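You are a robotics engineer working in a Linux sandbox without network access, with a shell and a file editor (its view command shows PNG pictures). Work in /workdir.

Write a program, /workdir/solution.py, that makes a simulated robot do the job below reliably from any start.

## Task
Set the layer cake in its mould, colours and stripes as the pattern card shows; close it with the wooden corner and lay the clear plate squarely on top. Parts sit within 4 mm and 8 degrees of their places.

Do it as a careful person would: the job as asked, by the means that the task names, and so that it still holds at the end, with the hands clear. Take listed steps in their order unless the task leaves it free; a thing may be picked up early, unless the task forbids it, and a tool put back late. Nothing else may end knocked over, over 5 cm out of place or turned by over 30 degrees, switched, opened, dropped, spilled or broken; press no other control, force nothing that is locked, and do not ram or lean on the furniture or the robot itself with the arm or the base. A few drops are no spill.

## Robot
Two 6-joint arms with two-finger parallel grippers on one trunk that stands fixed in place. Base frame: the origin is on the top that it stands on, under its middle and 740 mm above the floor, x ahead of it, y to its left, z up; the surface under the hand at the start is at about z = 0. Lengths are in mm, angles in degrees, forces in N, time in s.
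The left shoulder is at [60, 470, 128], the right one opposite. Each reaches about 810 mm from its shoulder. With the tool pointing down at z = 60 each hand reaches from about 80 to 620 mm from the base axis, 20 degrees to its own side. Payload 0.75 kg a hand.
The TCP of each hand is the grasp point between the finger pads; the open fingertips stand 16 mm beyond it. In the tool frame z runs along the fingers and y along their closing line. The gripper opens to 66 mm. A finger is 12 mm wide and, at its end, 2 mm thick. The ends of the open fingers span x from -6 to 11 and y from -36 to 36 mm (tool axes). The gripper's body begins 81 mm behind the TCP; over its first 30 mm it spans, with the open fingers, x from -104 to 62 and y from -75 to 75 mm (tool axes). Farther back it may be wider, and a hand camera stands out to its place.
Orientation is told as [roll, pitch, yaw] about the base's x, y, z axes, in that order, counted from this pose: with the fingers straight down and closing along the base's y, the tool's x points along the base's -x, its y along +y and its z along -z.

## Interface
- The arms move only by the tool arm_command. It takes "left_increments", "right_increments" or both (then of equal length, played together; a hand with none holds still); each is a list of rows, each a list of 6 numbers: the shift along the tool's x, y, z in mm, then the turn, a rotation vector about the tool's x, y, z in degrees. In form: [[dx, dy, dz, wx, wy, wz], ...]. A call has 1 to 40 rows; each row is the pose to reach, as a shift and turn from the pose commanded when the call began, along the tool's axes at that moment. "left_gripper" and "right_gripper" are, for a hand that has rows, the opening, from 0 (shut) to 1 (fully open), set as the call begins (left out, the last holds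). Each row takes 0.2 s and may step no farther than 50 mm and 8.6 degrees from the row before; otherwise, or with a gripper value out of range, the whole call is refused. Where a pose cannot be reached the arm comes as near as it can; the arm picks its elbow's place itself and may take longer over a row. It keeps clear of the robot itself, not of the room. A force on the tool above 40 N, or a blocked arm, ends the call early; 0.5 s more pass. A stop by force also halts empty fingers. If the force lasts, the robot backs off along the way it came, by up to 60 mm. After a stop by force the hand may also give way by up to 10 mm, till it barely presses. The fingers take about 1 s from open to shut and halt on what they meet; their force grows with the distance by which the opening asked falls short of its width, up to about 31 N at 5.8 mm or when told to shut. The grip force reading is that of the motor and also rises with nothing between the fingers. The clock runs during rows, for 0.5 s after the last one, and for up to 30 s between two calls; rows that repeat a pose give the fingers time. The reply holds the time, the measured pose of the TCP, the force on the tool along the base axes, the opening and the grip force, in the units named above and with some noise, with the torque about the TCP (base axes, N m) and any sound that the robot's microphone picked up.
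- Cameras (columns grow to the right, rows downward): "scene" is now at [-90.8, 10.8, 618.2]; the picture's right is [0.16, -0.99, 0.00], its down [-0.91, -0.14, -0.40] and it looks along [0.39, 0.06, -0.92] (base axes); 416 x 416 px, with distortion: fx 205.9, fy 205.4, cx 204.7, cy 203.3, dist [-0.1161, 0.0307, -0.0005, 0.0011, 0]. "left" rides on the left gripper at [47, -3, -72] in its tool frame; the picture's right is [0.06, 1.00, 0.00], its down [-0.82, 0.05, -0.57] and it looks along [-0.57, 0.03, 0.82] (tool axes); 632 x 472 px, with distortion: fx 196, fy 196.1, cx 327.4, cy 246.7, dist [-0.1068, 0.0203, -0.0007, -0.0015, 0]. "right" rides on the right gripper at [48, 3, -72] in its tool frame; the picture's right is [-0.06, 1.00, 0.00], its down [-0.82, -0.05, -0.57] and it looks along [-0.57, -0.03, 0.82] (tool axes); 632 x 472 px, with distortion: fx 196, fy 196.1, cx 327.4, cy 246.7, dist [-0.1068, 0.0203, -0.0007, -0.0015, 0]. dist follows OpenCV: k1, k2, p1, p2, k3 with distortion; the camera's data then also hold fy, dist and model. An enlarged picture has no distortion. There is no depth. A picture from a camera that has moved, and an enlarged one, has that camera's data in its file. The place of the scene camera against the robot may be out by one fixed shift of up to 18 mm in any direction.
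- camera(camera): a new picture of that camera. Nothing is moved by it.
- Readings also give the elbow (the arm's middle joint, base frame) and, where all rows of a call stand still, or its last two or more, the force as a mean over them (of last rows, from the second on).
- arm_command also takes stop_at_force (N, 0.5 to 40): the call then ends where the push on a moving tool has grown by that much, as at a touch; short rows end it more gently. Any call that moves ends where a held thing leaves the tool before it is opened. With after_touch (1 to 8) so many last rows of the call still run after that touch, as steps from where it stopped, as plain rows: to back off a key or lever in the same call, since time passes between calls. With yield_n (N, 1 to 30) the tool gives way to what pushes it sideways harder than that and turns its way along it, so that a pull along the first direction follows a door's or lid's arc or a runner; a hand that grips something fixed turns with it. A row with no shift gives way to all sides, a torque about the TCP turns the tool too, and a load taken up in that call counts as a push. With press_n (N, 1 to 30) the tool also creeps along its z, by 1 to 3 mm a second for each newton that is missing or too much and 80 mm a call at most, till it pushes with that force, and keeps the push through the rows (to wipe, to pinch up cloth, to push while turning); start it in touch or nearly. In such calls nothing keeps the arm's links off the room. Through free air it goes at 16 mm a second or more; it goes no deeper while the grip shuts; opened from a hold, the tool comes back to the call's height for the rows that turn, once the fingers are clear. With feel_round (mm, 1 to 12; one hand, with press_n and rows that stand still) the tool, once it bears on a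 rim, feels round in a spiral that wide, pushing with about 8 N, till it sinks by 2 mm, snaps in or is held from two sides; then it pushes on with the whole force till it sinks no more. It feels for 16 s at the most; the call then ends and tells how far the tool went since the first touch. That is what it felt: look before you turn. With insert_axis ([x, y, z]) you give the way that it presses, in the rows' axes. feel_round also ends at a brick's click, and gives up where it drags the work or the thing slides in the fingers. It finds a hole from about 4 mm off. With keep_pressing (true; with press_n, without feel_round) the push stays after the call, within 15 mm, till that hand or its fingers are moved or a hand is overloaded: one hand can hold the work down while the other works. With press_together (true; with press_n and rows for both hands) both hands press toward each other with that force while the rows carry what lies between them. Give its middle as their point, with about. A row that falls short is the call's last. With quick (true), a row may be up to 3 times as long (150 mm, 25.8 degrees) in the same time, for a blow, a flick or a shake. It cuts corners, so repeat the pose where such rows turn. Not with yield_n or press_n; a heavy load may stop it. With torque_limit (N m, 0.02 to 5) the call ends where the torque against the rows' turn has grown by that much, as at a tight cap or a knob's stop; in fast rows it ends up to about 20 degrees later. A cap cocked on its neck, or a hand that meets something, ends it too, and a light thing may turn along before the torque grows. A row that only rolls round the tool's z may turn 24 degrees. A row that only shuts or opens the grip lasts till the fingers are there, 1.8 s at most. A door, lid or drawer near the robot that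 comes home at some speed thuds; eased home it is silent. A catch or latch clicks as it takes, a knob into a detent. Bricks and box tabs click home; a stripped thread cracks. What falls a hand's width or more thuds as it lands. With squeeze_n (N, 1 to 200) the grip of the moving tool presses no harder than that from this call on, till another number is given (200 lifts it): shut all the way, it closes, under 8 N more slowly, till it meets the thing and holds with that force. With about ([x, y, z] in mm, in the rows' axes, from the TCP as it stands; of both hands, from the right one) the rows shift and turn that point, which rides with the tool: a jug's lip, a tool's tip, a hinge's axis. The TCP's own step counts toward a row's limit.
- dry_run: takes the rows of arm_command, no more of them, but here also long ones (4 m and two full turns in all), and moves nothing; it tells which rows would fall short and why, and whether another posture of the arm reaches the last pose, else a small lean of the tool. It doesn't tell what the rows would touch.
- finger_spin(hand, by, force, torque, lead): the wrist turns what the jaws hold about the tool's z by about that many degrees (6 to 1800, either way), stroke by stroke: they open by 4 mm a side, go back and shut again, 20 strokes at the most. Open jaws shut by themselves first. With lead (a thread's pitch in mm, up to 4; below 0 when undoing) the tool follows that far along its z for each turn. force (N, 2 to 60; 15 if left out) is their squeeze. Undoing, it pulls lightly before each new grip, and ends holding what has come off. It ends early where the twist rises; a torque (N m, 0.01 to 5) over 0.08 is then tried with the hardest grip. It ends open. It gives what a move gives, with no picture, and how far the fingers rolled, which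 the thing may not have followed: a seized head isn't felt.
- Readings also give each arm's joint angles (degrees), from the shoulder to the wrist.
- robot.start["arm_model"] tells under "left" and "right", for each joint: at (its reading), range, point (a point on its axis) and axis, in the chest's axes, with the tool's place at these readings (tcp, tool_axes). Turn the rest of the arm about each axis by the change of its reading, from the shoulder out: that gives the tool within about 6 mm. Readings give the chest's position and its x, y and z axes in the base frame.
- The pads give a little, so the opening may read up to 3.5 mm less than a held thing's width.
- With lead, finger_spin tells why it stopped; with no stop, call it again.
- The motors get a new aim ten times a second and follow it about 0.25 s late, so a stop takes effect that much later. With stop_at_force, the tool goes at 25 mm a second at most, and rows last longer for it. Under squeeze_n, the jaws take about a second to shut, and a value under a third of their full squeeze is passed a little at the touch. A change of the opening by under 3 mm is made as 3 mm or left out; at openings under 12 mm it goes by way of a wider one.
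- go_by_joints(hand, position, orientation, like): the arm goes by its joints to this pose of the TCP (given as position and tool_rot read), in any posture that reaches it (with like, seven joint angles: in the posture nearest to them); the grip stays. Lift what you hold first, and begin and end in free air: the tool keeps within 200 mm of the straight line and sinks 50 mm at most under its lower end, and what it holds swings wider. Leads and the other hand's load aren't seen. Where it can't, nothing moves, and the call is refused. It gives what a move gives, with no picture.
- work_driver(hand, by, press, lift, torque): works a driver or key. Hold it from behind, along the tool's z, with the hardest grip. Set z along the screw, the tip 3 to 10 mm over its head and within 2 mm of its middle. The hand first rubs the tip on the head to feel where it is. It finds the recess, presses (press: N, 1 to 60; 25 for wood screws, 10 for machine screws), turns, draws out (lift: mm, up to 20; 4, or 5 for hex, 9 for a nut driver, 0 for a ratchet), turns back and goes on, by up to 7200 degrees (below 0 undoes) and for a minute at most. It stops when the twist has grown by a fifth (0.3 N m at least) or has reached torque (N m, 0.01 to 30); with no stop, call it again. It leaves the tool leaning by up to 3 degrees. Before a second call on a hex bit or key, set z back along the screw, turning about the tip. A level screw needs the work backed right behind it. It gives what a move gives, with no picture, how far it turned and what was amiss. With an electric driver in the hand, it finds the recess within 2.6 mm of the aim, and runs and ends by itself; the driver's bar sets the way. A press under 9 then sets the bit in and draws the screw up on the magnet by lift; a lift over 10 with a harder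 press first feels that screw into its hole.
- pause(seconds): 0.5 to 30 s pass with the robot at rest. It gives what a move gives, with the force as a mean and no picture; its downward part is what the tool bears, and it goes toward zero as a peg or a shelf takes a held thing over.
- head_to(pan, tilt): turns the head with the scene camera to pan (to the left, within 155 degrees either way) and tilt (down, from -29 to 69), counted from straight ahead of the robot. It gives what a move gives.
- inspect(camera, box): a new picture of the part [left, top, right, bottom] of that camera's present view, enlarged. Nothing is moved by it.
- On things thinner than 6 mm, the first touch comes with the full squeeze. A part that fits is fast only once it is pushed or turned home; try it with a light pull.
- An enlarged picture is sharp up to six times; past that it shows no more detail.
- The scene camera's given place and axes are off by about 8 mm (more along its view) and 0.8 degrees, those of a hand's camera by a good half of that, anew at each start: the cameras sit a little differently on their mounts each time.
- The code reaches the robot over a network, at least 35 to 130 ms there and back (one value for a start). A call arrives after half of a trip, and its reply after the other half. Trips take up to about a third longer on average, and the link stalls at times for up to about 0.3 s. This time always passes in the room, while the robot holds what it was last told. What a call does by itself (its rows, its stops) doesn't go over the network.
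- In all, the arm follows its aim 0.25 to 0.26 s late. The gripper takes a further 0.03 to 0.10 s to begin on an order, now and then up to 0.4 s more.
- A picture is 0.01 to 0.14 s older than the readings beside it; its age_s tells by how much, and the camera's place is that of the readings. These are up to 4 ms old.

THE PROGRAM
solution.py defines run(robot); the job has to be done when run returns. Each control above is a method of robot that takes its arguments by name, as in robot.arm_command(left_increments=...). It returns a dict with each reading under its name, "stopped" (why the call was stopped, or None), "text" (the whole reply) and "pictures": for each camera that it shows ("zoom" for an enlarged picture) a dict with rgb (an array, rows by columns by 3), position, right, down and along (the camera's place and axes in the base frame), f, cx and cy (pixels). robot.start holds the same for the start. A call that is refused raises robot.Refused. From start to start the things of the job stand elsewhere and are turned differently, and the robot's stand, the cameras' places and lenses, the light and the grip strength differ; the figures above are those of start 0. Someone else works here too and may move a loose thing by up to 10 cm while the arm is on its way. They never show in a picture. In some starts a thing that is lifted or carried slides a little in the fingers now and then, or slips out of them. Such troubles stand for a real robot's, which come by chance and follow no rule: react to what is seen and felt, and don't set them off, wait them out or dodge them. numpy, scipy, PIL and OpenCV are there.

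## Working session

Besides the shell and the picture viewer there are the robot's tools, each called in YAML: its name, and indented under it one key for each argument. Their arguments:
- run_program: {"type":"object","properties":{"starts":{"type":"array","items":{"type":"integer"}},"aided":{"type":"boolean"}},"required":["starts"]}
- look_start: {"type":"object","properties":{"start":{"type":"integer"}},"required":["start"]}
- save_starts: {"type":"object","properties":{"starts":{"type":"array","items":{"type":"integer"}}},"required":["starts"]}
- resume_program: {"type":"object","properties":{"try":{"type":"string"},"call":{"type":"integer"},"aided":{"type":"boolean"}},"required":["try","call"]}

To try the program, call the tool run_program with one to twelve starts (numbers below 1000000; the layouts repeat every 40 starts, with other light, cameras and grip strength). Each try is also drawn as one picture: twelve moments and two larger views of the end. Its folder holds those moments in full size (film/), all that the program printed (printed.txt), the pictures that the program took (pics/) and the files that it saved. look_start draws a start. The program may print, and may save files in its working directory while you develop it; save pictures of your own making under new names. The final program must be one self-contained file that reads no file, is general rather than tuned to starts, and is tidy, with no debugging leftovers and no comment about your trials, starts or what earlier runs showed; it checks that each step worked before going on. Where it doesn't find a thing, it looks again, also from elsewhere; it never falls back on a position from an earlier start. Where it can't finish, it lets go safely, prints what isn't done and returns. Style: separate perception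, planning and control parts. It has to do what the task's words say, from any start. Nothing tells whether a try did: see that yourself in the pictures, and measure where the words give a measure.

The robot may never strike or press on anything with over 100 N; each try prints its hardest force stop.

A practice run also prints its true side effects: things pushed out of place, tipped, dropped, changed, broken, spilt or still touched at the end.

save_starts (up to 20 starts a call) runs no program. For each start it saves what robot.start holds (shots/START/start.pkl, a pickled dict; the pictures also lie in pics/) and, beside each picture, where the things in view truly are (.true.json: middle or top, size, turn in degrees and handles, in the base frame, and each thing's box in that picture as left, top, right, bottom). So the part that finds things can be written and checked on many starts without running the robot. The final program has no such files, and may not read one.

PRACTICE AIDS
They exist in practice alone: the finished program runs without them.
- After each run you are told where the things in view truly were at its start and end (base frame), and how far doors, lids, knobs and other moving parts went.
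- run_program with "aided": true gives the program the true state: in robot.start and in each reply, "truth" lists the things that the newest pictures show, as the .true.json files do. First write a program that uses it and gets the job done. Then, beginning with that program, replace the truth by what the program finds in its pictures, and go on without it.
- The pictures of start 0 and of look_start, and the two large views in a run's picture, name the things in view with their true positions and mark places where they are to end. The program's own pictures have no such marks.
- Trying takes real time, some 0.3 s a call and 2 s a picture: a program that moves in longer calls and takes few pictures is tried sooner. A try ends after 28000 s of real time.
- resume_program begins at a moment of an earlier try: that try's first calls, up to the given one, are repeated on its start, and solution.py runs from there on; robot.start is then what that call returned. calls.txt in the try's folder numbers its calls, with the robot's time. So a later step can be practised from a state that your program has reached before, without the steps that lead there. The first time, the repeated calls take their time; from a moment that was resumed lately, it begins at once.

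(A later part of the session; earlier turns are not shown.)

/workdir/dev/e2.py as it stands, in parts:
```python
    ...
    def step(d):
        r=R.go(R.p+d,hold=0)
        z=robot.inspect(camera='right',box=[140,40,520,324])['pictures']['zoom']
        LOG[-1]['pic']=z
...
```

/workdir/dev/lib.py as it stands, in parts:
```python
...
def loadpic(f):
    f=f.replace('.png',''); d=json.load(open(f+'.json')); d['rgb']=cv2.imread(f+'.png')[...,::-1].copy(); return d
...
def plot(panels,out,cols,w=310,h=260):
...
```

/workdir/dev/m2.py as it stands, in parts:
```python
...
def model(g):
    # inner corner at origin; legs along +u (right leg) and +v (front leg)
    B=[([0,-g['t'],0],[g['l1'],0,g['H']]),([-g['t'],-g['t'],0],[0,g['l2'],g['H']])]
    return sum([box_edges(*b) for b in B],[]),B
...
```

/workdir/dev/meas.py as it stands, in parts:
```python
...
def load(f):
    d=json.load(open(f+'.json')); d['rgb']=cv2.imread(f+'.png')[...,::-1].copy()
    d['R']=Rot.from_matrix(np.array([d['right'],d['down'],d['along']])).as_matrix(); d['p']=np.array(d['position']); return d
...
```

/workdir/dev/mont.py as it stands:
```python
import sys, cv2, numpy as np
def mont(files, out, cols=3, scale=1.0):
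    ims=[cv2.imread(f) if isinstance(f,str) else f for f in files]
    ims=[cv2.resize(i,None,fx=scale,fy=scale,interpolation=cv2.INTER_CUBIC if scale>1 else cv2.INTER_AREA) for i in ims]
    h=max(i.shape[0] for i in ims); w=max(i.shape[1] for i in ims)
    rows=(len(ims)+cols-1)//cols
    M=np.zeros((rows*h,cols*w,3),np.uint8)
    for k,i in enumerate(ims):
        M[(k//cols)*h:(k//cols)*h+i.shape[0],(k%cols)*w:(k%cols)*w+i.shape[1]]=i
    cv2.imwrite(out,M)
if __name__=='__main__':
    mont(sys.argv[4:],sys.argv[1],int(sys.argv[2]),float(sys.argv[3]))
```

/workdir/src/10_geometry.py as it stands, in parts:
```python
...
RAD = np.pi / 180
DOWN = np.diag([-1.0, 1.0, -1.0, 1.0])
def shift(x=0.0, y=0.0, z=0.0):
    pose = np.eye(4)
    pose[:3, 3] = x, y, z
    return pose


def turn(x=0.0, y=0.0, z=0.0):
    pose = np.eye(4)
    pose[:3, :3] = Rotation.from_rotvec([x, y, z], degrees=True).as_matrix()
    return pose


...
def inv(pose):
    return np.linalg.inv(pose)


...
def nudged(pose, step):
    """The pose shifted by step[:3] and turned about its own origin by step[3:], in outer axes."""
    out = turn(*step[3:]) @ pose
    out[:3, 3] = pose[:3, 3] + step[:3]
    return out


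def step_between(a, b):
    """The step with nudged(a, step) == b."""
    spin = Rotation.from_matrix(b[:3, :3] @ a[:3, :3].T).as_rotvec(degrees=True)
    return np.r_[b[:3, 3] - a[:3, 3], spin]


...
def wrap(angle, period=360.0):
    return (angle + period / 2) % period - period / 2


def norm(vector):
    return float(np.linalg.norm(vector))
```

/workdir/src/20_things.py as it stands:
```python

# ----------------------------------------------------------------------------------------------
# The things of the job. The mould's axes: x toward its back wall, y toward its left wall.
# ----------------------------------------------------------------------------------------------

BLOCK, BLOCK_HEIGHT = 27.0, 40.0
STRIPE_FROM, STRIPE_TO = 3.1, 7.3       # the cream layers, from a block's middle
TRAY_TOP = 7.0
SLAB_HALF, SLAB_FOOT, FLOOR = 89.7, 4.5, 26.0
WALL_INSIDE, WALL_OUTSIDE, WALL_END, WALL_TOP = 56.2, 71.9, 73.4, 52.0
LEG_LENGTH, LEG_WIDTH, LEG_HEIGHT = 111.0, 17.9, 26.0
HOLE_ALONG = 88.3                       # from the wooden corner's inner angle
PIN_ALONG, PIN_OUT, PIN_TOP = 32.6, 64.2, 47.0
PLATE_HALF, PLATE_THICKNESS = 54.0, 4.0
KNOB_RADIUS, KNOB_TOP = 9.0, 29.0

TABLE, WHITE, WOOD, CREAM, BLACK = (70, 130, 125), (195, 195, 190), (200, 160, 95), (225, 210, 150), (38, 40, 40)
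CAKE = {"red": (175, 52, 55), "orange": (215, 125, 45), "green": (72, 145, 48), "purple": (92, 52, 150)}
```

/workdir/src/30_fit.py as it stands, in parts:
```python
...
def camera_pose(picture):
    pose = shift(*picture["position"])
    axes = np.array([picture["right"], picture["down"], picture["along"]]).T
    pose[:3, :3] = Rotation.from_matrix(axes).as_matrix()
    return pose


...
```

```bash
cd /workdir && cat >> src/10_geometry.py <<'E'


def skew(vector):
    x, y, z = vector
    return np.array([[0.0, -z, y], [z, 0.0, -x], [-y, x, 0.0]])


def lever(arm):
    """Turns a step about one point into the same step about the point that lies arm from it."""
    matrix = np.eye(6)
    matrix[:3, 3:] = -skew(arm) * RAD
    return matrix


class Trouble(Exception):
    """A step didn't work; the message tells how."""


class Chain:
    """The kinematics of an arm, from the model that the robot gives."""

    def __init__(self, model, chest):
        self.turning = [k for k, (low, high) in enumerate(model["range"]) if high > low]
        self.rest, self.limits, points, axes = (np.array(model[key], float)[self.turning]
                                                for key in ("at", "range", "point", "axis"))
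        self.points = points + chest
        self.axes = axes / np.linalg.norm(axes, axis=1, keepdims=True)
        self.skews = np.array([skew(axis) for axis in self.axes])
        self.tool = shift(*np.add(model["tcp"], chest))
        self.tool[:3, :3] = Rotation.from_matrix(np.array(model["tool_axes"]).T).as_matrix()

    def forward(self, joints):
        """The tool's pose, and its step for a degree of each joint."""
        angles = ((joints - self.rest) * RAD)[:, None, None]
        spins = np.eye(3) + np.sin(angles) * self.skews + (1 - np.cos(angles)) * self.skews @ self.skews
        pose, axes, points = np.eye(4), np.empty((6, 3)), np.empty((6, 3))
        for k, (spin, point) in enumerate(zip(spins, self.points)):
            axes[k], points[k] = pose[:3, :3] @ self.axes[k], pose[:3, :3] @ point + pose[:3, 3]
            pose[:3, 3] = points[k] - pose[:3, :3] @ spin @ point
            pose[:3, :3] = pose[:3, :3] @ spin
        pose = pose @ self.tool
        return pose, np.vstack([np.cross(axes, pose[:3, 3] - points).T * RAD, axes.T])

    def solve(self, pose, seed=None):
        """The joint angles for a pose of the tool, or None."""
        joints = np.array(self.rest if seed is None else seed)
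        for _ in range(25):
            now, jacobian = self.forward(joints)
            miss = step_between(now, pose)
            if np.abs(miss).max() < 0.002:
                return wrap(joints)
            change = np.linalg.solve(jacobian.T @ jacobian + 1e-4 * np.eye(6), jacobian.T @ miss)
            change[:5] /= max(1.0, np.abs(change[:5]).max() / 20)
            joints = joints + change
        return None

    def room(self, joints):
        """How many degrees the joints are clear of their limits."""
        return float(min((joints - self.limits[:, 0]).min(), (self.limits[:, 1] - joints).min()))

    def radius(self, pose):
        """The tool's level distance from the shoulder."""
        return norm((pose[:3, 3] - self.points[1])[:2])
E
cat > src/70_arm.py <<'E'


# ----------------------------------------------------------------------------------------------
# Control, part 1: moving a soft arm exactly
# ----------------------------------------------------------------------------------------------

class Drift:
    """The step from where a tool is read to where it truly is, learnt from its camera's pictures."""

    def __init__(self, chain):
        self.chain = chain
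        self.state = np.zeros(self.causes(chain.rest).shape[1])
        self.spread = np.eye(len(self.state))
        self.latest, self.remainder = chain.rest, np.zeros(6)

    def causes(self, joints):
        """The steps that bent joints, a shifted map and a shifted camera would each make."""
        pose, jacobian = self.chain.forward(joints)
        place = pose[:3, 3] - (250, 0, 50)
        return np.hstack([jacobian * (1.3, 1.3, 1.3, 2.5, 2.5, 2.5), jacobian * (joints - self.chain.rest) * 0.007,
                          lever(place) * (7, 7, 2, 0.2, 0.2, 1), np.eye(6, 2) * place[:2] * 0.012,
                          np.kron(np.eye(2), pose[:3, :3]) * (3, 3, 3, 0.5, 0.5, 0.5)])

    def at(self, joints):
        nearness = np.exp(-(norm(joints - self.latest) / 60) ** 4)
        return self.causes(joints) @ self.state + nearness * self.remainder

    def doubt(self, joints):
        causes = self.causes(joints)
        return np.sqrt(np.diag(causes @ self.spread @ causes.T))

    def learn(self, joints, step, doubt):
        causes = self.causes(joints)
        noise = 4 * doubt + np.diag([2.0, 2.0, 2.0, 0.5, 0.5, 0.5]) ** 2
        gain = self.spread @ causes.T @ np.linalg.inv(causes @ self.spread @ causes.T + noise)
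        self.state += gain @ (step - causes @ self.state)
        self.spread -= gain @ causes @ self.spread
        self.latest, self.remainder = joints, step - causes @ self.state


class Friction:
    """How far each joint comes to rest from its command: it sags, and it trails in either way."""

    def __init__(self):
        self.learnt = np.zeros((2, 6))

    def lag(self, way, radius):
        """way tells for each joint how it moves, from -1 through 0 (it is to stay) to 1."""
        out = (radius - 400) / 100
        sag = np.array([0.0, 0.84 + 0.265 * out, 0.53 + 0.035 * out, 0.0, -0.05, 0.0])
        trail = np.array([0.14, 0.65 + 0.165 * out, 0.34 - 0.035 * out, 0.16, 0.18, 0.135])
        return sag - way * trail + (self.learnt[0] * (1 - way) + self.learnt[1] * (1 + way)) / 2

    def learn(self, way, miss):
        self.learnt += 0.3 * np.clip(miss, -0.3, 0.3) * np.array([way == -1, way == 1])


class Arm:
    """One arm. Goals are true poses of the point between its fingertips, with the tool's axes."""

    def __init__(self, robot, side):
        self.robot, self.side = robot, side
        self.chain = Chain(robot.start["arm_model"][side], robot.start["chest position"])
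        self.drift, self.friction = Drift(self.chain), Friction()
        self.mount = inv(self.chain.tool) @ camera_pose(robot.start["pictures"][side])
        self.fingers = shift(z=16)
        self.aim = None
        self.note(robot.start)

    def note(self, reply):
        self.read = shift(*reply[self.side + "_position"])
        self.read[:3, :3] = Rotation.from_euler("xyz", reply[self.side + "_tool_rot"], degrees=True).as_matrix()
        self.read = self.read @ DOWN
        self.all_joints = list(reply[self.side + "_joint angles"])
        rounded = np.array(self.all_joints)[self.chain.turning]
        exact = self.chain.solve(self.read, rounded)
        self.joints = rounded if exact is None else exact
        self.gap = reply[self.side + "_finger_gap"]

    @property
    def tool(self):
        return nudged(self.read, self.drift.at(self.joints))

    @property
    def tip(self):
        return self.tool @ self.fingers

    def posture(self, goal, seed=None):
        """The joint angles, as read, that put the fingertips at the goal, or None."""
        tool = goal @ inv(self.fingers)
        joints = self.chain.solve(nudged(tool, -self.drift.at(self.joints)), seed)
        for _ in range(2):
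            if joints is not None:
                joints = self.chain.solve(nudged(tool, -self.drift.at(joints)), joints)
        return joints

    def anchor(self):
        """Makes the commanded pose a known one, at which the arm stays where it is."""
        self.aim = self.chain.forward(self.joints - self.friction.lag(np.zeros(6), self.chain.radius(self.read)))[0]
        angles = Rotation.from_matrix((self.aim @ DOWN)[:3, :3]).as_euler("xyz", degrees=True)
        self.note(self.robot.go_by_joints(hand=self.side, position=self.aim[:3, 3].tolist(),
                                          orientation=angles.tolist(), like=self.all_joints))

    def rows(self, aims):
        steps = [step_between(np.eye(4), inv(self.aim) @ aim) for aim in aims]
        return {self.side + "_increments": [step.tolist() for step in steps]}

    def play(self, aims, **options):
        reply = self.robot.arm_command(**self.rows(aims), **options)
        self.aim = aims[-1]
        self.note(reply)
        short = [key for key in reply if key.startswith(self.side + " hand")]
        if reply["stopped"] or short:
            self.aim = None
            raise Trouble(f"the {self.side} arm was stopped: {reply['stopped'] or short[0]}")

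    def course(self, goals, speed):
        """The joint angles, row by row, for straight and softly begun moves through the goals."""
        course = [self.joints]
        for goal in goals:
            first, last = course[-1], self.posture(goal, course[-1])
            if last is None or self.chain.room(last) < 1:
                raise Trouble(f"the {self.side} arm can't reach {goal[:3, 3].round()}")
            ends = np.array([(self.chain.forward(joints)[0] @ self.fingers)[:3, 3] for joints in (first, last)])
            spin = np.abs(last - first).max() + abs(last[0] - first[0])
            count = int(np.ceil(max(norm(ends[1] - ends[0]) / (0.2 * speed), spin / 4.5, 2)))
            for part in np.arange(1, count) / count:
                part = part * part * (3 - 2 * part)
                between = first + part * (last - first)
                pose = self.chain.forward(between)[0]
                pose[:3, 3] = ends[0] + part * (ends[1] - ends[0])
                joints = self.chain.solve(pose @ inv(self.fingers), between)
                course.append(between if joints is None else joints)
            course.append(last)
        return course

    def move(self, *goals, speed=110.0, **options):
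        if self.aim is None:
            self.anchor()
        course = self.course(goals, speed)
        way, aims = np.zeros(6), []
        for before, joints in zip(course, course[1:]):
            way = np.clip(way + (joints - before) / (0.025, 0.025, 0.04, 0.08, 0.08, 0.2), -1, 1)
            lag = self.friction.lag(way, self.chain.radius(self.chain.forward(joints)[0]))
            aims.append(self.chain.forward(joints - lag)[0])
        while aims:
            count = next((k for k, aim in enumerate(aims[:40]) if norm(step_between(self.aim, aim)[3:]) > 150), 40)
            self.play(aims[:count], **options)
            aims = aims[count:]
        self.friction.learn(way, self.joints - course[-1])

    def settle(self, goal, within=0.4, beyond=0.0, tries=6):
        """Goes to the goal till the point so far beyond the fingertips is within that of its place."""
        for _ in range(tries):
            self.move(goal, speed=40.0)
            if norm((self.tip - goal)[:3] @ (0, 0, beyond, 1)) <= within:
                return

    def grip(self, gap, squeeze=None, rows=1):
        if self.aim is None:
            self.anchor()
        options = {self.side + "_gripper": float(np.clip(gap / OPENING, 0, 1))}
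        if squeeze:
            options["squeeze_n"] = squeeze
        self.play([self.aim] * rows, **options)
E
sed -i 's/^KNOB_RADIUS, KNOB_TOP = 9.0, 29.0/KNOB_RADIUS, KNOB_TOP = 9.0, 29.0\nOPENING = 66.0/' src/20_things.py
cat > dev/x1.py <<'E'

def run(robot):
    import pickle
    np.set_printoptions(suppress=True,precision=2,linewidth=200)
    log=open('log.txt','w')
    arms=[Arm(robot,s) for s in ('left','right')]
    for a,sg in zip(arms,(1,-1)):
        p=a.tip[:3,3]
        a.move(shift(230,sg*480,205)@DOWN)
    r=robot.head_to(pan=0,tilt=62)
    pic=robot.camera(camera='scene')['pictures']['scene']
    f=pic['f']; half=208*f/660
    tiles=[]
    K=np.array([[f,0,pic['cx']],[0,pic['fy'],pic['cy']],[0,0,1]])
    for v in (-.36,.2):
        for u in (-.53,0,.53):
            c=cv2.projectPoints(np.array([[u,v,1.]]),np.zeros(3),np.zeros(3),K,np.array(pic['dist']))[0].ravel()
            box=[int(round(x)) for x in (c[0]-half,c[1]-half,c[0]+half,c[1]+half)]
            z=robot.inspect(camera='scene',box=box)['pictures']['zoom']; tiles.append(z)
            print(box,z['f'],z['cx'],z['cy'],file=log)
    for a in arms:
        for g in (66,45,27,12):
            a.grip(g)
            robot.inspect(camera=a.side,box=[200,130,456,321])
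    rng=np.random.default_rng(0)
    a=arms[int(robot.start['left_position'][0]*10)%2]
    for k in range(8):
        g=shift(rng.uniform(160,280),rng.uniform(-60,60),150)@turn(z=rng.uniform(-60,60))@turn(x=rng.uniform(-10,10))@DOWN
        a.move(g); o=[step_between(g,a.tip)[:3]]
        g=shift(*rng.normal(0,1.5,2),-25)@g
        for j in range(4):
            a.move(g,speed=40); o.append(step_between(g,a.tip)[:3])
        print(*o,a.friction.learnt.ravel(),file=log)
E
cat src/*.py dev/x1.py > solution.py; python - <<'E'
exec(open('/workdir/dev/lib.py').read())
import time
st=pickle.load(open('shots/3/start.pkl','rb'))
class R: start=st
for s in ('left','right'):
    a=Arm(R,s); print(a.joints,a.tip[:3,3])
    t=time.time()
    for yaw in (0,90,-90,170,-170):
        print(yaw,a.posture(shift(230,0,60)@turn(z=yaw)@DOWN))
    print(time.time()-t); t=time.time()
    c=a.course([shift(230,480 if s=='left' else -480,205)@DOWN],110); print(len(c),time.time()-t)
E
```

```text
[ 54.4   29.2   49.39   0.03 102.3   54.06] [344.56  72.2  204.6 ]
0 [70.09 31.99 72.55  0.04 75.48 70.03]
90 [ 70.1   31.97  72.58   0.01  75.41 160.05]
-90 [ 70.1   32.01  72.51  -0.02  75.52 -19.94]
170 [  70.11   31.99   72.55   -0.05   75.44 -119.92]
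-170 [ 70.11  32.    72.53  -0.05  75.46 -99.92]
0.01873779296875
31 0.05040621757507324
[39.76  3.42 86.98  0.24 90.52 39.51] [ 346.88 -230.21  206.3 ]
0 [70.1  32.   72.54  0.05 75.48 70.04]
90 [ 70.1   32.    72.54  -0.01  75.51 -19.94]
-90 [ 70.1   31.99  72.55   0.02  75.42 160.05]
170 [ 70.1   32.    72.54  -0.04  75.46 -99.93]
-170 [  70.1    32.     72.54   -0.04   75.44 -119.93]
0.020620346069335938
21 0.03167605400085449
```

run_program:
  starts: [6,7,8,9,10,11]

```text
start 6: the program ran to its end; ended at 97 s after 69 calls; force stops 0; side effects: none; picture: runs/010_start6/film.png
truly, at the start (base frame, mm): cake mould middle [166.0, 56.0, 26.0], turned -84.0 degrees; striped cake block middle [238.0, 344.0, 27.0], turned 21.0 degrees; striped cake block middle [365.0, -343.0, 27.0], turned -85.0 degrees; striped cake block middle [335.0, 240.0, 27.0], turned -77.0 degrees; striped cake block middle [221.0, 404.0, 27.0], turned 25.0 degrees; striped cake block middle [318.0, 300.0, 27.0], turned -71.0 degrees; striped cake block middle [300.0, -216.0, 27.0], turned -94.0 degrees; striped cake block middle [271.0, 222.0, 27.0], turned 19.0 degrees; striped cake block middle [366.0, -217.0, 27.0], turned 8.0 degrees; striped cake block middle [367.0, -154.0, 27.0], turned -97.0 degrees; striped cake block middle [299.0, -342.0, 27.0], turned -97.0 degrees; striped cake block middle [301.0, -153.0, 27.0], turned -4.0 degrees; striped cake block middle [365.0, -280.0, 27.0], turned -91.0 degrees; striped cake block middle [301.0, 361.0, 27.0], turned -67.0 degrees; striped cake block middle [254.0, 283.0, 27.0], turned -66.0 degrees; striped cake block middle [285.0, 422.0, 27.0], turned -70.0 degrees
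truly, at the end (base frame, mm): cake mould middle [166.0, 56.0, 26.0], turned -84.0 degrees; striped cake block middle [238.0, 344.0, 27.0], turned 21.0 degrees; striped cake block middle [365.0, -343.0, 27.0], turned -85.0 degrees; striped cake block middle [335.0, 240.0, 27.0], turned -77.0 degrees; striped cake block middle [221.0, 404.0, 27.0], turned 25.0 degrees; striped cake block middle [318.0, 300.0, 27.0], turned -71.0 degrees; striped cake block middle [300.0, -216.0, 27.0], turned -94.0 degrees; striped cake block middle [271.0, 222.0, 27.0], turned 19.0 degrees; striped cake block middle [366.0, -217.0, 27.0], turned 8.0 degrees; striped cake block middle [367.0, -154.0, 27.0], turned -97.0 degrees; striped cake block middle [299.0, -342.0, 27.0], turned -97.0 degrees; striped cake block middle [301.0, -153.0, 27.0], turned -4.0 degrees; striped cake block middle [365.0, -280.0, 27.0], turned -91.0 degrees; striped cake block middle [301.0, 361.0, 27.0], turned -67.0 degrees; striped cake block middle [254.0, 283.0, 27.0], turned -66.0 degrees; striped cake block middle [285.0, 422.0, 27.0], turned -70.0 degrees

start 7: the program ran to its end; ended at 97 s after 69 calls; force stops 0; side effects: none; picture: runs/010_start7/film.png
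truly, at the start (base frame, mm): cake mould middle [183.0, 62.0, 26.0], turned -85.0 degrees; striped cake block middle [249.0, 362.0, 27.0], turned -5.0 degrees; striped cake block middle [274.0, -286.0, 27.0], turned -91.0 degrees; striped cake block middle [289.0, 226.0, 27.0], turned -103.0 degrees; striped cake block middle [261.0, 424.0, 27.0], turned -2.0 degrees; striped cake block middle [301.0, 287.0, 27.0], turned -98.0 degrees; striped cake block middle [222.0, -154.0, 27.0], turned -100.0 degrees; striped cake block middle [224.0, 239.0, 27.0], turned -7.0 degrees; striped cake block middle [288.0, -161.0, 27.0], turned 3.0 degrees; striped cake block middle [295.0, -98.0, 27.0], turned -103.0 degrees; striped cake block middle [208.0, -279.0, 27.0], turned -102.0 degrees; striped cake block middle [230.0, -91.0, 27.0], turned -10.0 degrees; striped cake block middle [281.0, -224.0, 27.0], turned -97.0 degrees; striped cake block middle [314.0, 349.0, 27.0], turned -94.0 degrees; striped cake block middle [237.0, 300.0, 27.0], turned -93.0 degrees; striped cake block middle [326.0, 411.0, 27.0], turned -97.0 degrees
truly, at the end (base frame, mm): cake mould middle [183.0, 62.0, 26.0], turned -85.0 degrees; striped cake block middle [249.0, 362.0, 27.0], turned -5.0 degrees; striped cake block middle [274.0, -286.0, 27.0], turned -91.0 degrees; striped cake block middle [289.0, 226.0, 27.0], turned -103.0 degrees; striped cake block middle [261.0, 424.0, 27.0], turned -2.0 degrees; striped cake block middle [301.0, 287.0, 27.0], turned -98.0 degrees; striped cake block middle [222.0, -154.0, 27.0], turned -100.0 degrees; striped cake block middle [224.0, 239.0, 27.0], turned -7.0 degrees; striped cake block middle [288.0, -161.0, 27.0], turned 3.0 degrees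; striped cake block middle [295.0, -98.0, 27.0], turned -103.0 degrees; striped cake block middle [208.0, -279.0, 27.0], turned -102.0 degrees; striped cake block middle [230.0, -91.0, 27.0], turned -10.0 degrees; striped cake block middle [281.0, -224.0, 27.0], turned -97.0 degrees; striped cake block middle [314.0, 349.0, 27.0], turned -94.0 degrees; striped cake block middle [237.0, 300.0, 27.0], turned -93.0 degrees; striped cake block middle [326.0, 411.0, 27.0], turned -97.0 degrees

start 8: the program ran to its end; ended at 98 s after 69 calls; force stops 0; side effects: none; picture: runs/010_start8/film.png
truly, at the start (base frame, mm): cake mould middle [223.0, 44.0, 26.0], turned -86.0 degrees; striped cake block middle [260.0, 373.0, 27.0], turned -3.0 degrees; striped cake block middle [302.0, -352.0, 27.0], turned -80.0 degrees; striped cake block middle [306.0, 239.0, 27.0], turned -101.0 degrees; striped cake block middle [269.0, 435.0, 27.0], turned 1.0 degrees; striped cake block middle [316.0, 301.0, 27.0], turned -95.0 degrees; striped cake block middle [227.0, -232.0, 27.0], turned -89.0 degrees; striped cake block middle [241.0, 249.0, 27.0], turned -5.0 degrees; striped cake block middle [293.0, -227.0, 27.0], turned 13.0 degrees; striped cake block middle [288.0, -164.0, 27.0], turned -92.0 degrees; striped cake block middle [236.0, -357.0, 27.0], turned -92.0 degrees; striped cake block middle [222.0, -169.0, 27.0], turned 1.0 degrees; striped cake block middle [297.0, -289.0, 27.0], turned -86.0 degrees; striped cake block middle [325.0, 363.0, 27.0], turned -91.0 degrees; striped cake block middle [250.0, 311.0, 27.0], turned -90.0 degrees; striped cake block middle [334.0, 426.0, 27.0], turned -94.0 degrees
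truly, at the end (base frame, mm): cake mould middle [223.0, 44.0, 26.0], turned -86.0 degrees; striped cake block middle [260.0, 373.0, 27.0], turned -3.0 degrees; striped cake block middle [302.0, -352.0, 27.0], turned -80.0 degrees; striped cake block middle [306.0, 239.0, 27.0], turned -101.0 degrees; striped cake block middle [269.0, 435.0, 27.0], turned 1.0 degrees; striped cake block middle [316.0, 301.0, 27.0], turned -95.0 degrees; striped cake block middle [227.0, -232.0, 27.0], turned -89.0 degrees; striped cake block middle [241.0, 249.0, 27.0], turned -5.0 degrees; striped cake block middle [293.0, -227.0, 27.0], turned 13.0 degrees; striped cake block middle [288.0, -164.0, 27.0], turned -92.0 degrees; striped cake block middle [236.0, -357.0, 27.0], turned -92.0 degrees; striped cake block middle [222.0, -169.0, 27.0], turned 1.0 degrees; striped cake block middle [297.0, -289.0, 27.0], turned -86.0 degrees; striped cake block middle [325.0, 363.0, 27.0], turned -91.0 degrees; striped cake block middle [250.0, 311.0, 27.0], turned -90.0 degrees; striped cake block middle [334.0, 426.0, 27.0], turned -94.0 degrees

start 9: the program ran to its end; ended at 94 s after 68 calls; force stops 0; side effects: none; picture: runs/010_start9/film.png
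truly, at the start (base frame, mm): cake mould middle [251.0, -21.0, 26.0], turned -87.0 degrees; striped cake block middle [245.0, 291.0, 27.0], turned -6.0 degrees; striped cake block middle [340.0, -395.0, 27.0], turned -59.0 degrees; striped cake block middle [284.0, 154.0, 27.0], turned -104.0 degrees; striped cake block middle [258.0, 353.0, 27.0], turned -2.0 degrees; striped cake block middle [297.0, 216.0, 27.0], turned -99.0 degrees; striped cake block middle [226.0, -310.0, 27.0], turned -68.0 degrees; striped cake block middle [219.0, 168.0, 27.0], turned -8.0 degrees; striped cake block middle [286.0, -281.0, 27.0], turned 35.0 degrees; striped cake block middle [258.0, -224.0, 27.0], turned -70.0 degrees; striped cake block middle [281.0, -423.0, 27.0], turned -70.0 degrees; striped cake block middle [199.0, -253.0, 27.0], turned 22.0 degrees; striped cake block middle [313.0, -338.0, 27.0], turned -65.0 degrees; striped cake block middle [310.0, 278.0, 27.0], turned -94.0 degrees; striped cake block middle [232.0, 229.0, 27.0], turned -93.0 degrees; striped cake block middle [323.0, 339.0, 27.0], turned -97.0 degrees
truly, at the end (base frame, mm): cake mould middle [251.0, -21.0, 26.0], turned -87.0 degrees; striped cake block middle [245.0, 291.0, 27.0], turned -6.0 degrees; striped cake block middle [340.0, -395.0, 27.0], turned -59.0 degrees; striped cake block middle [284.0, 154.0, 27.0], turned -104.0 degrees; striped cake block middle [258.0, 353.0, 27.0], turned -2.0 degrees; striped cake block middle [297.0, 216.0, 27.0], turned -99.0 degrees; striped cake block middle [226.0, -310.0, 27.0], turned -68.0 degrees; striped cake block middle [219.0, 168.0, 27.0], turned -8.0 degrees; striped cake block middle [286.0, -281.0, 27.0], turned 35.0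 degrees; striped cake block middle [258.0, -224.0, 27.0], turned -70.0 degrees; striped cake block middle [281.0, -423.0, 27.0], turned -70.0 degrees; striped cake block middle [199.0, -253.0, 27.0], turned 22.0 degrees; striped cake block middle [313.0, -338.0, 27.0], turned -65.0 degrees; striped cake block middle [310.0, 278.0, 27.0], turned -94.0 degrees; striped cake block middle [232.0, 229.0, 27.0], turned -93.0 degrees; striped cake block middle [323.0, 339.0, 27.0], turned -97.0 degrees

start 10: the program ran to its end; ended at 102 s after 69 calls; force stops 0; side effects: none; picture: runs/010_start10/film.png
truly, at the start (base frame, mm): cake mould middle [194.0, 68.0, 26.0], turned -93.0 degrees; striped cake block middle [276.0, 365.0, 27.0], turned -2.0 degrees; striped cake block middle [303.0, -289.0, 27.0], turned -81.0 degrees; striped cake block middle [323.0, 231.0, 27.0], turned -100.0 degrees; striped cake block middle [285.0, 427.0, 27.0], turned 1.0 degrees; striped cake block middle [332.0, 293.0, 27.0], turned -95.0 degrees; striped cake block middle [228.0, -169.0, 27.0], turned -89.0 degrees; striped cake block middle [257.0, 240.0, 27.0], turned -5.0 degrees; striped cake block middle [294.0, -164.0, 27.0], turned 13.0 degrees; striped cake block middle [289.0, -101.0, 27.0], turned -92.0 degrees; striped cake block middle [237.0, -294.0, 27.0], turned -92.0 degrees; striped cake block middle [223.0, -106.0, 27.0], turned 1.0 degrees; striped cake block middle [298.0, -227.0, 27.0], turned -86.0 degrees; striped cake block middle [341.0, 355.0, 27.0], turned -91.0 degrees; striped cake block middle [267.0, 303.0, 27.0], turned -90.0 degrees; striped cake block middle [350.0, 418.0, 27.0], turned -94.0 degrees
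truly, at the end (base frame, mm): cake mould middle [194.0, 68.0, 26.0], turned -93.0 degrees; striped cake block middle [276.0, 365.0, 27.0], turned -2.0 degrees; striped cake block middle [303.0, -289.0, 27.0], turned -81.0 degrees; striped cake block middle [323.0, 231.0, 27.0], turned -100.0 degrees; striped cake block middle [285.0, 427.0, 27.0], turned 1.0 degrees; striped cake block middle [332.0, 293.0, 27.0], turned -95.0 degrees; striped cake block middle [228.0, -169.0, 27.0], turned -89.0 degrees; striped cake block middle [257.0, 240.0, 27.0], turned -5.0 degrees; striped cake block middle [294.0, -164.0, 27.0], turned 13.0 degrees; striped cake block middle [289.0, -101.0, 27.0], turned -92.0 degrees; striped cake block middle [237.0, -294.0, 27.0], turned -92.0 degrees; striped cake block middle [223.0, -106.0, 27.0], turned 1.0 degrees; striped cake block middle [298.0, -227.0, 27.0], turned -86.0 degrees; striped cake block middle [341.0, 355.0, 27.0], turned -91.0 degrees; striped cake block middle [267.0, 303.0, 27.0], turned -90.0 degrees; striped cake block middle [350.0, 418.0, 27.0], turned -94.0 degrees

start 11: the program ran to its end; ended at 96 s after 68 calls; force stops 0; side effects: none; picture: runs/010_start11/film.png
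truly, at the start (base frame, mm): cake mould middle [165.0, 58.0, 26.0], turned -89.0 degrees; striped cake block middle [278.0, 384.0, 27.0], turned -1.0 degrees; striped cake block middle [269.0, -359.0, 27.0], turned -94.0 degrees; striped cake block middle [328.0, 251.0, 27.0], turned -99.0 degrees; striped cake block middle [286.0, 446.0, 27.0], turned 2.0 degrees; striped cake block middle [336.0, 313.0, 27.0], turned -94.0 degrees; striped cake block middle [225.0, -224.0, 27.0], turned -103.0 degrees; striped cake block middle [263.0, 259.0, 27.0], turned -3.0 degrees; striped cake block middle [290.0, -235.0, 27.0], turned 0.0 degrees; striped cake block middle [300.0, -173.0, 27.0], turned -106.0 degrees; striped cake block middle [204.0, -349.0, 27.0], turned -105.0 degrees; striped cake block middle [235.0, -162.0, 27.0], turned -13.0 degrees; striped cake block middle [280.0, -297.0, 27.0], turned -100.0 degrees; striped cake block middle [344.0, 376.0, 27.0], turned -89.0 degrees; striped cake block middle [271.0, 321.0, 27.0], turned -89.0 degrees; striped cake block middle [352.0, 438.0, 27.0], turned -92.0 degrees
truly, at the end (base frame, mm): cake mould middle [165.0, 58.0, 26.0], turned -89.0 degrees; striped cake block middle [278.0, 384.0, 27.0], turned -1.0 degrees; striped cake block middle [269.0, -359.0, 27.0], turned -94.0 degrees; striped cake block middle [328.0, 251.0, 27.0], turned -99.0 degrees; striped cake block middle [286.0, 446.0, 27.0], turned 2.0 degrees; striped cake block middle [336.0, 313.0, 27.0], turned -94.0 degrees; striped cake block middle [225.0, -224.0, 27.0], turned -103.0 degrees; striped cake block middle [263.0, 259.0, 27.0], turned -3.0 degrees; striped cake block middle [290.0, -235.0, 27.0], turned 0.0 degrees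; striped cake block middle [300.0, -173.0, 27.0], turned -106.0 degrees; striped cake block middle [204.0, -349.0, 27.0], turned -105.0 degrees; striped cake block middle [235.0, -162.0, 27.0], turned -13.0 degrees; striped cake block middle [280.0, -297.0, 27.0], turned -100.0 degrees; striped cake block middle [344.0, 376.0, 27.0], turned -89.0 degrees; striped cake block middle [271.0, 321.0, 27.0], turned -89.0 degrees; striped cake block middle [352.0, 438.0, 27.0], turned -92.0 degrees
```

```bash
cd /workdir && cut -c1-130 runs/010_start6/log.txt; tail -3 runs/010_start6/log.txt | cut -c100-; tail -8 runs/010_start9/log.txt | cut -c1-110;  tail -1 runs/010_start9/log.txt | cut -c100-; ls runs/010_start6/pics | grep png | tr '\n' ' '
```

```text
[43, 73, 167, 198] 574.2 526.2 427.6
[143, 71, 267, 196] 613.4 207.6 438.8
[243, 73, 367, 197] 580.2 -113.2 430.3
[42, 179, 166, 303] 580.6 530.7 83.7
[143, 180, 267, 305] 630.0 207.3 75.4
[244, 179, 368, 303] 586.4 -117.7 83.1
[-0.18 -0.61 -0.07] [ 0.88 -0.09  1.22] [-0.42  0.56  0.02] [-0.42  0.46  0.12] [-0.22  0.16  0.12] [ 0.    0.07  0.06  0.01 -0.02
[1.05 0.58 1.78] [ 0.08  0.54 -0.31] [-0.5   0.05 -0.62] [-0.18  1.14  0.39] [-0.28  0.04  1.59] [ 0.04  0.12  0.   -0.06  0.01  0
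[-1.23  0.55 -0.41] [0.75 0.3  1.61] [-0.02 -0.39  0.31] [-0.47  1.31  0.29] [-0.15  0.76  0.4 ] [ 0.04  0.09  0.    0.04  0.11  0
[ 0.03 -0.88  0.13] [-0.79 -0.08 -0.47] [ 0.15  0.21 -0.45] [ 0.    0.08 -0.07] [ 0.43 -0.71 -0.77] [ 0.03  0.02  0.09  0.04 -0.06
[-0.79 -0.6   1.03] [ 0.34 -0.17  1.12] [ 0.46 -0.14  0.72] [0.05 0.4  0.72] [ 0.04 -0.03 -0.48] [ 0.04 -0.01  0.09  0.04  0.16  0
[ 0.75 -0.76  2.25] [ 0.71 -0.52  1.25] [ 0.49 -0.24 -0.25] [-0.75  0.38 -0.55] [-0.89  0.38  0.75] [ 0.07 -0.06  0.    0.04  0.23
[-0.64 -0.45 -1.38] [-0.01  0.29 -2.18] [ 0.33 -0.55  0.12] [ 0.03 -0.11 -0.78] [-0.33  0.17 -0.68] [ 0.07 -0.01 -0.04 -0.04  0.11
[-0.21  1.21  0.75] [-0.05 -0.64  0.45] [-0.18 -0.94 -0.06] [ 0.28 -0.53  0.04] [-0.07  1.    0.96] [ 0.02  0.04 -0.07  0.06  0.16
 [ 0.07 -0.06  0.    0.04  0.23  0.16 -0.02 -0.   -0.22 -0.06 -0.02 -0.12]
 [ 0.07 -0.01 -0.04 -0.04  0.11  0.11  0.01 -0.02 -0.1  -0.05  0.02 -0.04]
 [ 0.02  0.04 -0.07  0.06  0.16  0.11 -0.01 -0.06 -0.18  0.04  0.11 -0.1 ]
[-0.06  0.55  0.21] [ 1.6  -0.87  2.32] [ 0.07 -1.18  2.03] [ 0.19 -0.76  1.82] [ 0.41 -0.83  0.73] [-0.03  0.
[-0.79  1.65 -0.3 ] [ 0.03 -0.75  0.98] [-0.31  0.13 -1.31] [-0.18  0.11  0.68] [ 0.92  0.31 -0.72] [-0.03  0.
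[-0.08 -0.51 -0.39] [1.16 0.2  2.61] [ 0.55 -0.4  -0.29] [-0.39 -0.4   2.71] [-0.25 -0.34  0.2 ] [-0.04  0.06 
[-0.99  1.7  -0.67] [ 0.29  0.36 -1.47] [ 0.41 -2.24  2.65] [ 0.08  0.06 -0.36] [ 0.7   0.94 -1.07] [-0.04 -0.
[ 0.15 -1.29 -0.38] [ 1.64 -1.96 -1.67] [ 0.18 -1.62 -1.37] [-0.29 -0.97 -1.48] [ 1.15 -0.36  2.8 ] [-0.03  0.
[-0.46 -0.59 -1.35] [ 0.31 -0.76  1.35] [ 0.38 -1.91 -1.15] [ 0.04 -1.62  0.94] [-0.35  0.84 -0.15] [-0.05  0.
[ 0.29 -0.61 -1.08] [-0.81 -0.11 -0.28] [0.69 0.29 0.22] [ 0.43 -0.34  0.02] [-0.99 -0.73  0.02] [-0.08  0.07 
[ 1.01 -0.84  0.85] [-0.67 -0.86 -0.65] [ 0.15 -0.92 -0.46] [ 0.39  0.65 -0.15] [ 0.72 -1.17  1.04] [-0.09  0.
 [-0.09  0.18 -0.16  0.02  0.2   0.1   0.04  0.14 -0.26 -0.03  0.1  -0.12]
000_left.png 000_right.png 000_scene.png 008_scene.png 009_zoom.png 010_zoom.png 011_zoom.png 012_zoom.png 013_zoom.png 014_zoom.png 016_zoom.png 018_zoom.png 020_zoom.png 022_zoom.png 025_zoom.png 027_zoom.png 029_zoom.png 031_zoom.png 
```

```bash
cd /workdir && cat > dev/x2.py <<'E'

def run(robot):
    import pickle
    L=[]
    rng=np.random.default_rng(0)
    a=Arm(robot,'right'); b=Arm(robot,'left'); b.move(shift(230,480,205)@DOWN)
    for k in range(10):
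        g=shift(rng.uniform(160,280),rng.uniform(-90,30),130)@turn(z=rng.uniform(-60,60))@turn(x=rng.uniform(-10,10))@DOWN
        a.move(g); a.move(shift(0,0,-20)@g); q0=a.joints.copy()
        for j in range(14):
            a.friction.learnt[:]=0
            rad=a.chain.radius(a.read); before=a.joints.copy()
            mid=a.friction.lag(np.zeros(6),rad); half=mid-a.friction.lag(np.ones(6),rad)
            sg=np.where(rng.random(6)<.75,np.sign(q0-before+1e-6),rng.choice([-1,1],6))
            u=sg*(half+rng.uniform(-.25,.3,6))
            aim=a.chain.forward(before-mid+u)[0]
            n=(1,3)[j%2]
            a.play([aim]*n)
            L.append((k,n,rad,before,u,half,a.joints.copy()))
    pickle.dump(L,open('log.pkl','wb'))
E
cat src/*.py dev/x2.py > solution.py
```

```text
(no output)
```

run_program:
  starts: [6,9]

```text
start 6: the program ran to its end; ended at 190 s after 163 calls; force stops 0; side effects: none; picture: runs/011_start6/film.png
truly, at the start (base frame, mm): cake mould middle [166.0, 56.0, 26.0], turned -84.0 degrees; striped cake block middle [238.0, 344.0, 27.0], turned 21.0 degrees; striped cake block middle [365.0, -343.0, 27.0], turned -85.0 degrees; striped cake block middle [335.0, 240.0, 27.0], turned -77.0 degrees; striped cake block middle [221.0, 404.0, 27.0], turned 25.0 degrees; striped cake block middle [318.0, 300.0, 27.0], turned -71.0 degrees; striped cake block middle [300.0, -216.0, 27.0], turned -94.0 degrees; striped cake block middle [271.0, 222.0, 27.0], turned 19.0 degrees; striped cake block middle [366.0, -217.0, 27.0], turned 8.0 degrees; striped cake block middle [367.0, -154.0, 27.0], turned -97.0 degrees; striped cake block middle [299.0, -342.0, 27.0], turned -97.0 degrees; striped cake block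 middle [301.0, -153.0, 27.0], turned -4.0 degrees; striped cake block middle [365.0, -280.0, 27.0], turned -91.0 degrees; striped cake block middle [301.0, 361.0, 27.0], turned -67.0 degrees; striped cake block middle [254.0, 283.0, 27.0], turned -66.0 degrees; striped cake block middle [285.0, 422.0, 27.0], turned -70.0 degrees
truly, at the end (base frame, mm): cake mould middle [166.0, 56.0, 26.0], turned -84.0 degrees; striped cake block middle [238.0, 344.0, 27.0], turned 21.0 degrees; striped cake block middle [365.0, -343.0, 27.0], turned -85.0 degrees; striped cake block middle [335.0, 240.0, 27.0], turned -77.0 degrees; striped cake block middle [221.0, 404.0, 27.0], turned 25.0 degrees; striped cake block middle [318.0, 300.0, 27.0], turned -71.0 degrees; striped cake block middle [300.0, -216.0, 27.0], turned -94.0 degrees; striped cake block middle [271.0, 222.0, 27.0], turned 19.0 degrees; striped cake block middle [366.0, -217.0, 27.0], turned 8.0 degrees; striped cake block middle [367.0, -154.0, 27.0], turned -97.0 degrees; striped cake block middle [299.0, -342.0, 27.0], turned -97.0 degrees; striped cake block middle [301.0, -153.0, 27.0], turned -4.0 degrees; striped cake block middle [365.0, -280.0, 27.0], turned -91.0 degrees; striped cake block middle [301.0, 361.0, 27.0], turned -67.0 degrees; striped cake block middle [254.0, 283.0, 27.0], turned -66.0 degrees; striped cake block middle [285.0, 422.0, 27.0], turned -70.0 degrees

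start 9: the program ran to its end; ended at 191 s after 163 calls; force stops 0; side effects: none; picture: runs/011_start9/film.png
truly, at the start (base frame, mm): cake mould middle [251.0, -21.0, 26.0], turned -87.0 degrees; striped cake block middle [245.0, 291.0, 27.0], turned -6.0 degrees; striped cake block middle [340.0, -395.0, 27.0], turned -59.0 degrees; striped cake block middle [284.0, 154.0, 27.0], turned -104.0 degrees; striped cake block middle [258.0, 353.0, 27.0], turned -2.0 degrees; striped cake block middle [297.0, 216.0, 27.0], turned -99.0 degrees; striped cake block middle [226.0, -310.0, 27.0], turned -68.0 degrees; striped cake block middle [219.0, 168.0, 27.0], turned -8.0 degrees; striped cake block middle [286.0, -281.0, 27.0], turned 35.0 degrees; striped cake block middle [258.0, -224.0, 27.0], turned -70.0 degrees; striped cake block middle [281.0, -423.0, 27.0], turned -70.0 degrees; striped cake block middle [199.0, -253.0, 27.0], turned 22.0 degrees; striped cake block middle [313.0, -338.0, 27.0], turned -65.0 degrees; striped cake block middle [310.0, 278.0, 27.0], turned -94.0 degrees; striped cake block middle [232.0, 229.0, 27.0], turned -93.0 degrees; striped cake block middle [323.0, 339.0, 27.0], turned -97.0 degrees
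truly, at the end (base frame, mm): cake mould middle [251.0, -21.0, 26.0], turned -87.0 degrees; striped cake block middle [245.0, 291.0, 27.0], turned -6.0 degrees; striped cake block middle [340.0, -395.0, 27.0], turned -59.0 degrees; striped cake block middle [284.0, 154.0, 27.0], turned -104.0 degrees; striped cake block middle [258.0, 353.0, 27.0], turned -2.0 degrees; striped cake block middle [297.0, 216.0, 27.0], turned -99.0 degrees; striped cake block middle [226.0, -310.0, 27.0], turned -68.0 degrees; striped cake block middle [219.0, 168.0, 27.0], turned -8.0 degrees; striped cake block middle [286.0, -281.0, 27.0], turned 35.0 degrees; striped cake block middle [258.0, -224.0, 27.0], turned -70.0 degrees; striped cake block middle [281.0, -423.0, 27.0], turned -70.0 degrees; striped cake block middle [199.0, -253.0, 27.0], turned 22.0 degrees; striped cake block middle [313.0, -338.0, 27.0], turned -65.0 degrees; striped cake block middle [310.0, 278.0, 27.0], turned -94.0 degrees; striped cake block middle [232.0, 229.0, 27.0], turned -93.0 degrees; striped cake block middle [323.0, 339.0, 27.0], turned -97.0 degrees
```

```bash
cd /workdir && python - <<'E'
exec(open('/workdir/dev/lib.py').read())
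P=[]
for s in (6,9):
    L=pickle.load(open(f'runs/011_start{s}/log.pkl','rb'))
    n=np.array([l[1] for l in L]); b=np.array([l[3] for l in L]); u=np.array([l[4] for l in L]); h=np.array([l[5] for l in L]); a=np.array([l[6] for l in L])
    for j in (0,1,2,4):
        sg=np.sign(u[:,j]); x=abs(u[:,j])-h[:,j]; y=(a[:,j]-b[:,j])*sg
        P.append((f's{s} q{j}',[np.c_[x,y][(sg>0)&(n==1)],np.c_[x,y][(sg<0)&(n==1)],np.c_[x,y][(sg>0)&(n==3)],np.c_[x,y][(sg<0)&(n==3)],np.array([[0,0],[.3,.3],[-.25,0]])[:,:]*1,np.c_[np.linspace(-.25,.3,30),np.maximum(0,np.linspace(-.25,.3,30))]]))
plot(P,'view/a.png',4,w=330,h=300)
E
```

```text
(no output)
```

View /workdir/view/a.png

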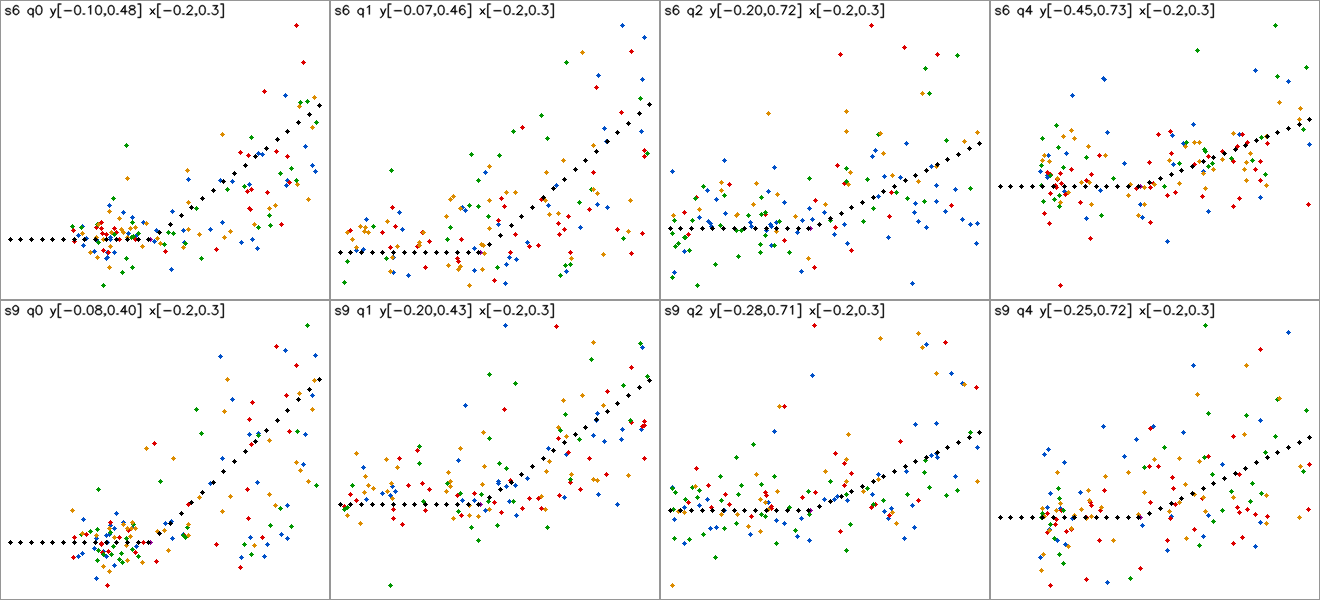

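```bash
cd /workdir && sed -i 's/self.learnt += 0.3 \* np.clip/self.learnt += 0.15 * np.clip/' src/70_arm.py && cat > src/50_survey.py <<'E'


# ----------------------------------------------------------------------------------------------
# Perception, part 2: finding the things in a picture
# ----------------------------------------------------------------------------------------------

def stitched(tiles):
    """One picture out of enlarged parts of the same view."""
    f = min(tile["f"] for tile in tiles)
    centres = np.array([(tile["cx"], tile["cy"]) for tile in tiles])
    scales = np.array([[f / tile["f"]] for tile in tiles])
    low = (-centres * scales).min(0)
    size = (((np.array(tiles[0]["rgb"].shape[1::-1]) - 1 - centres) * scales).max(0) - low).astype(int)
    total = np.zeros((size[1], size[0], 4), np.float32)
    for tile, centre, scale in zip(tiles, centres, scales[:, 0]):
        layers = np.dstack([tile["rgb"], np.ones(tile["rgb"].shape[:2])]).astype(np.float32)
        total += cv2.warpAffine(layers, np.c_[np.eye(2) * scale, -centre * scale - low], tuple(size))
    return dict(tiles[0], rgb=total[..., :3] / np.maximum(total[..., 3:], 1e-3), f=f, cx=-low[0], cy=-low[1])


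def white_gain(rgb):
    """The gains that give the brightest pale parts of a picture the colour WHITE."""
    smooth = cv2.blur(rgb.astype(np.float32), (5, 5)).reshape(-1, 3)
    pale = smooth.min(1)
    return np.array(WHITE) / np.median(smooth[pale >= np.percentile(pale, 96)], axis=0)
E
python - <<'E'
exec(open('/workdir/dev/lib.py').read())
ims=[]
for s in (6,7,8,9,10,11):
    fs=sorted(glob.glob(f'runs/010_start{s}/pics/*_zoom.png'))[:6]
    p=stitched([loadpic(f) for f in fs]); g=white_gain(p['rgb']); print(s,g,p['rgb'].shape,p['f'])
    pickle.dump(p,open(f'dev/pano{s}.pkl','wb'))
    ims.append(np.clip(p['rgb']*g,0,255)[...,::-1].astype(np.uint8))
mont(ims[:4],'view/a.png',2,.8)
E
```

```text
6 [1.   1.02 1.09] (755, 1048, 3) 574.2
7 [1.03 1.02 1.07] (753, 1046, 3) 572.2
8 [0.9  0.94 1.02] (754, 1048, 3) 572.4
9 [0.96 0.96 1.02] (759, 1052, 3) 577.0
10 [1.11 1.12 1.19] (757, 1051, 3) 576.2
11 [1.06 1.1  1.17] (755, 1050, 3) 575.1
```

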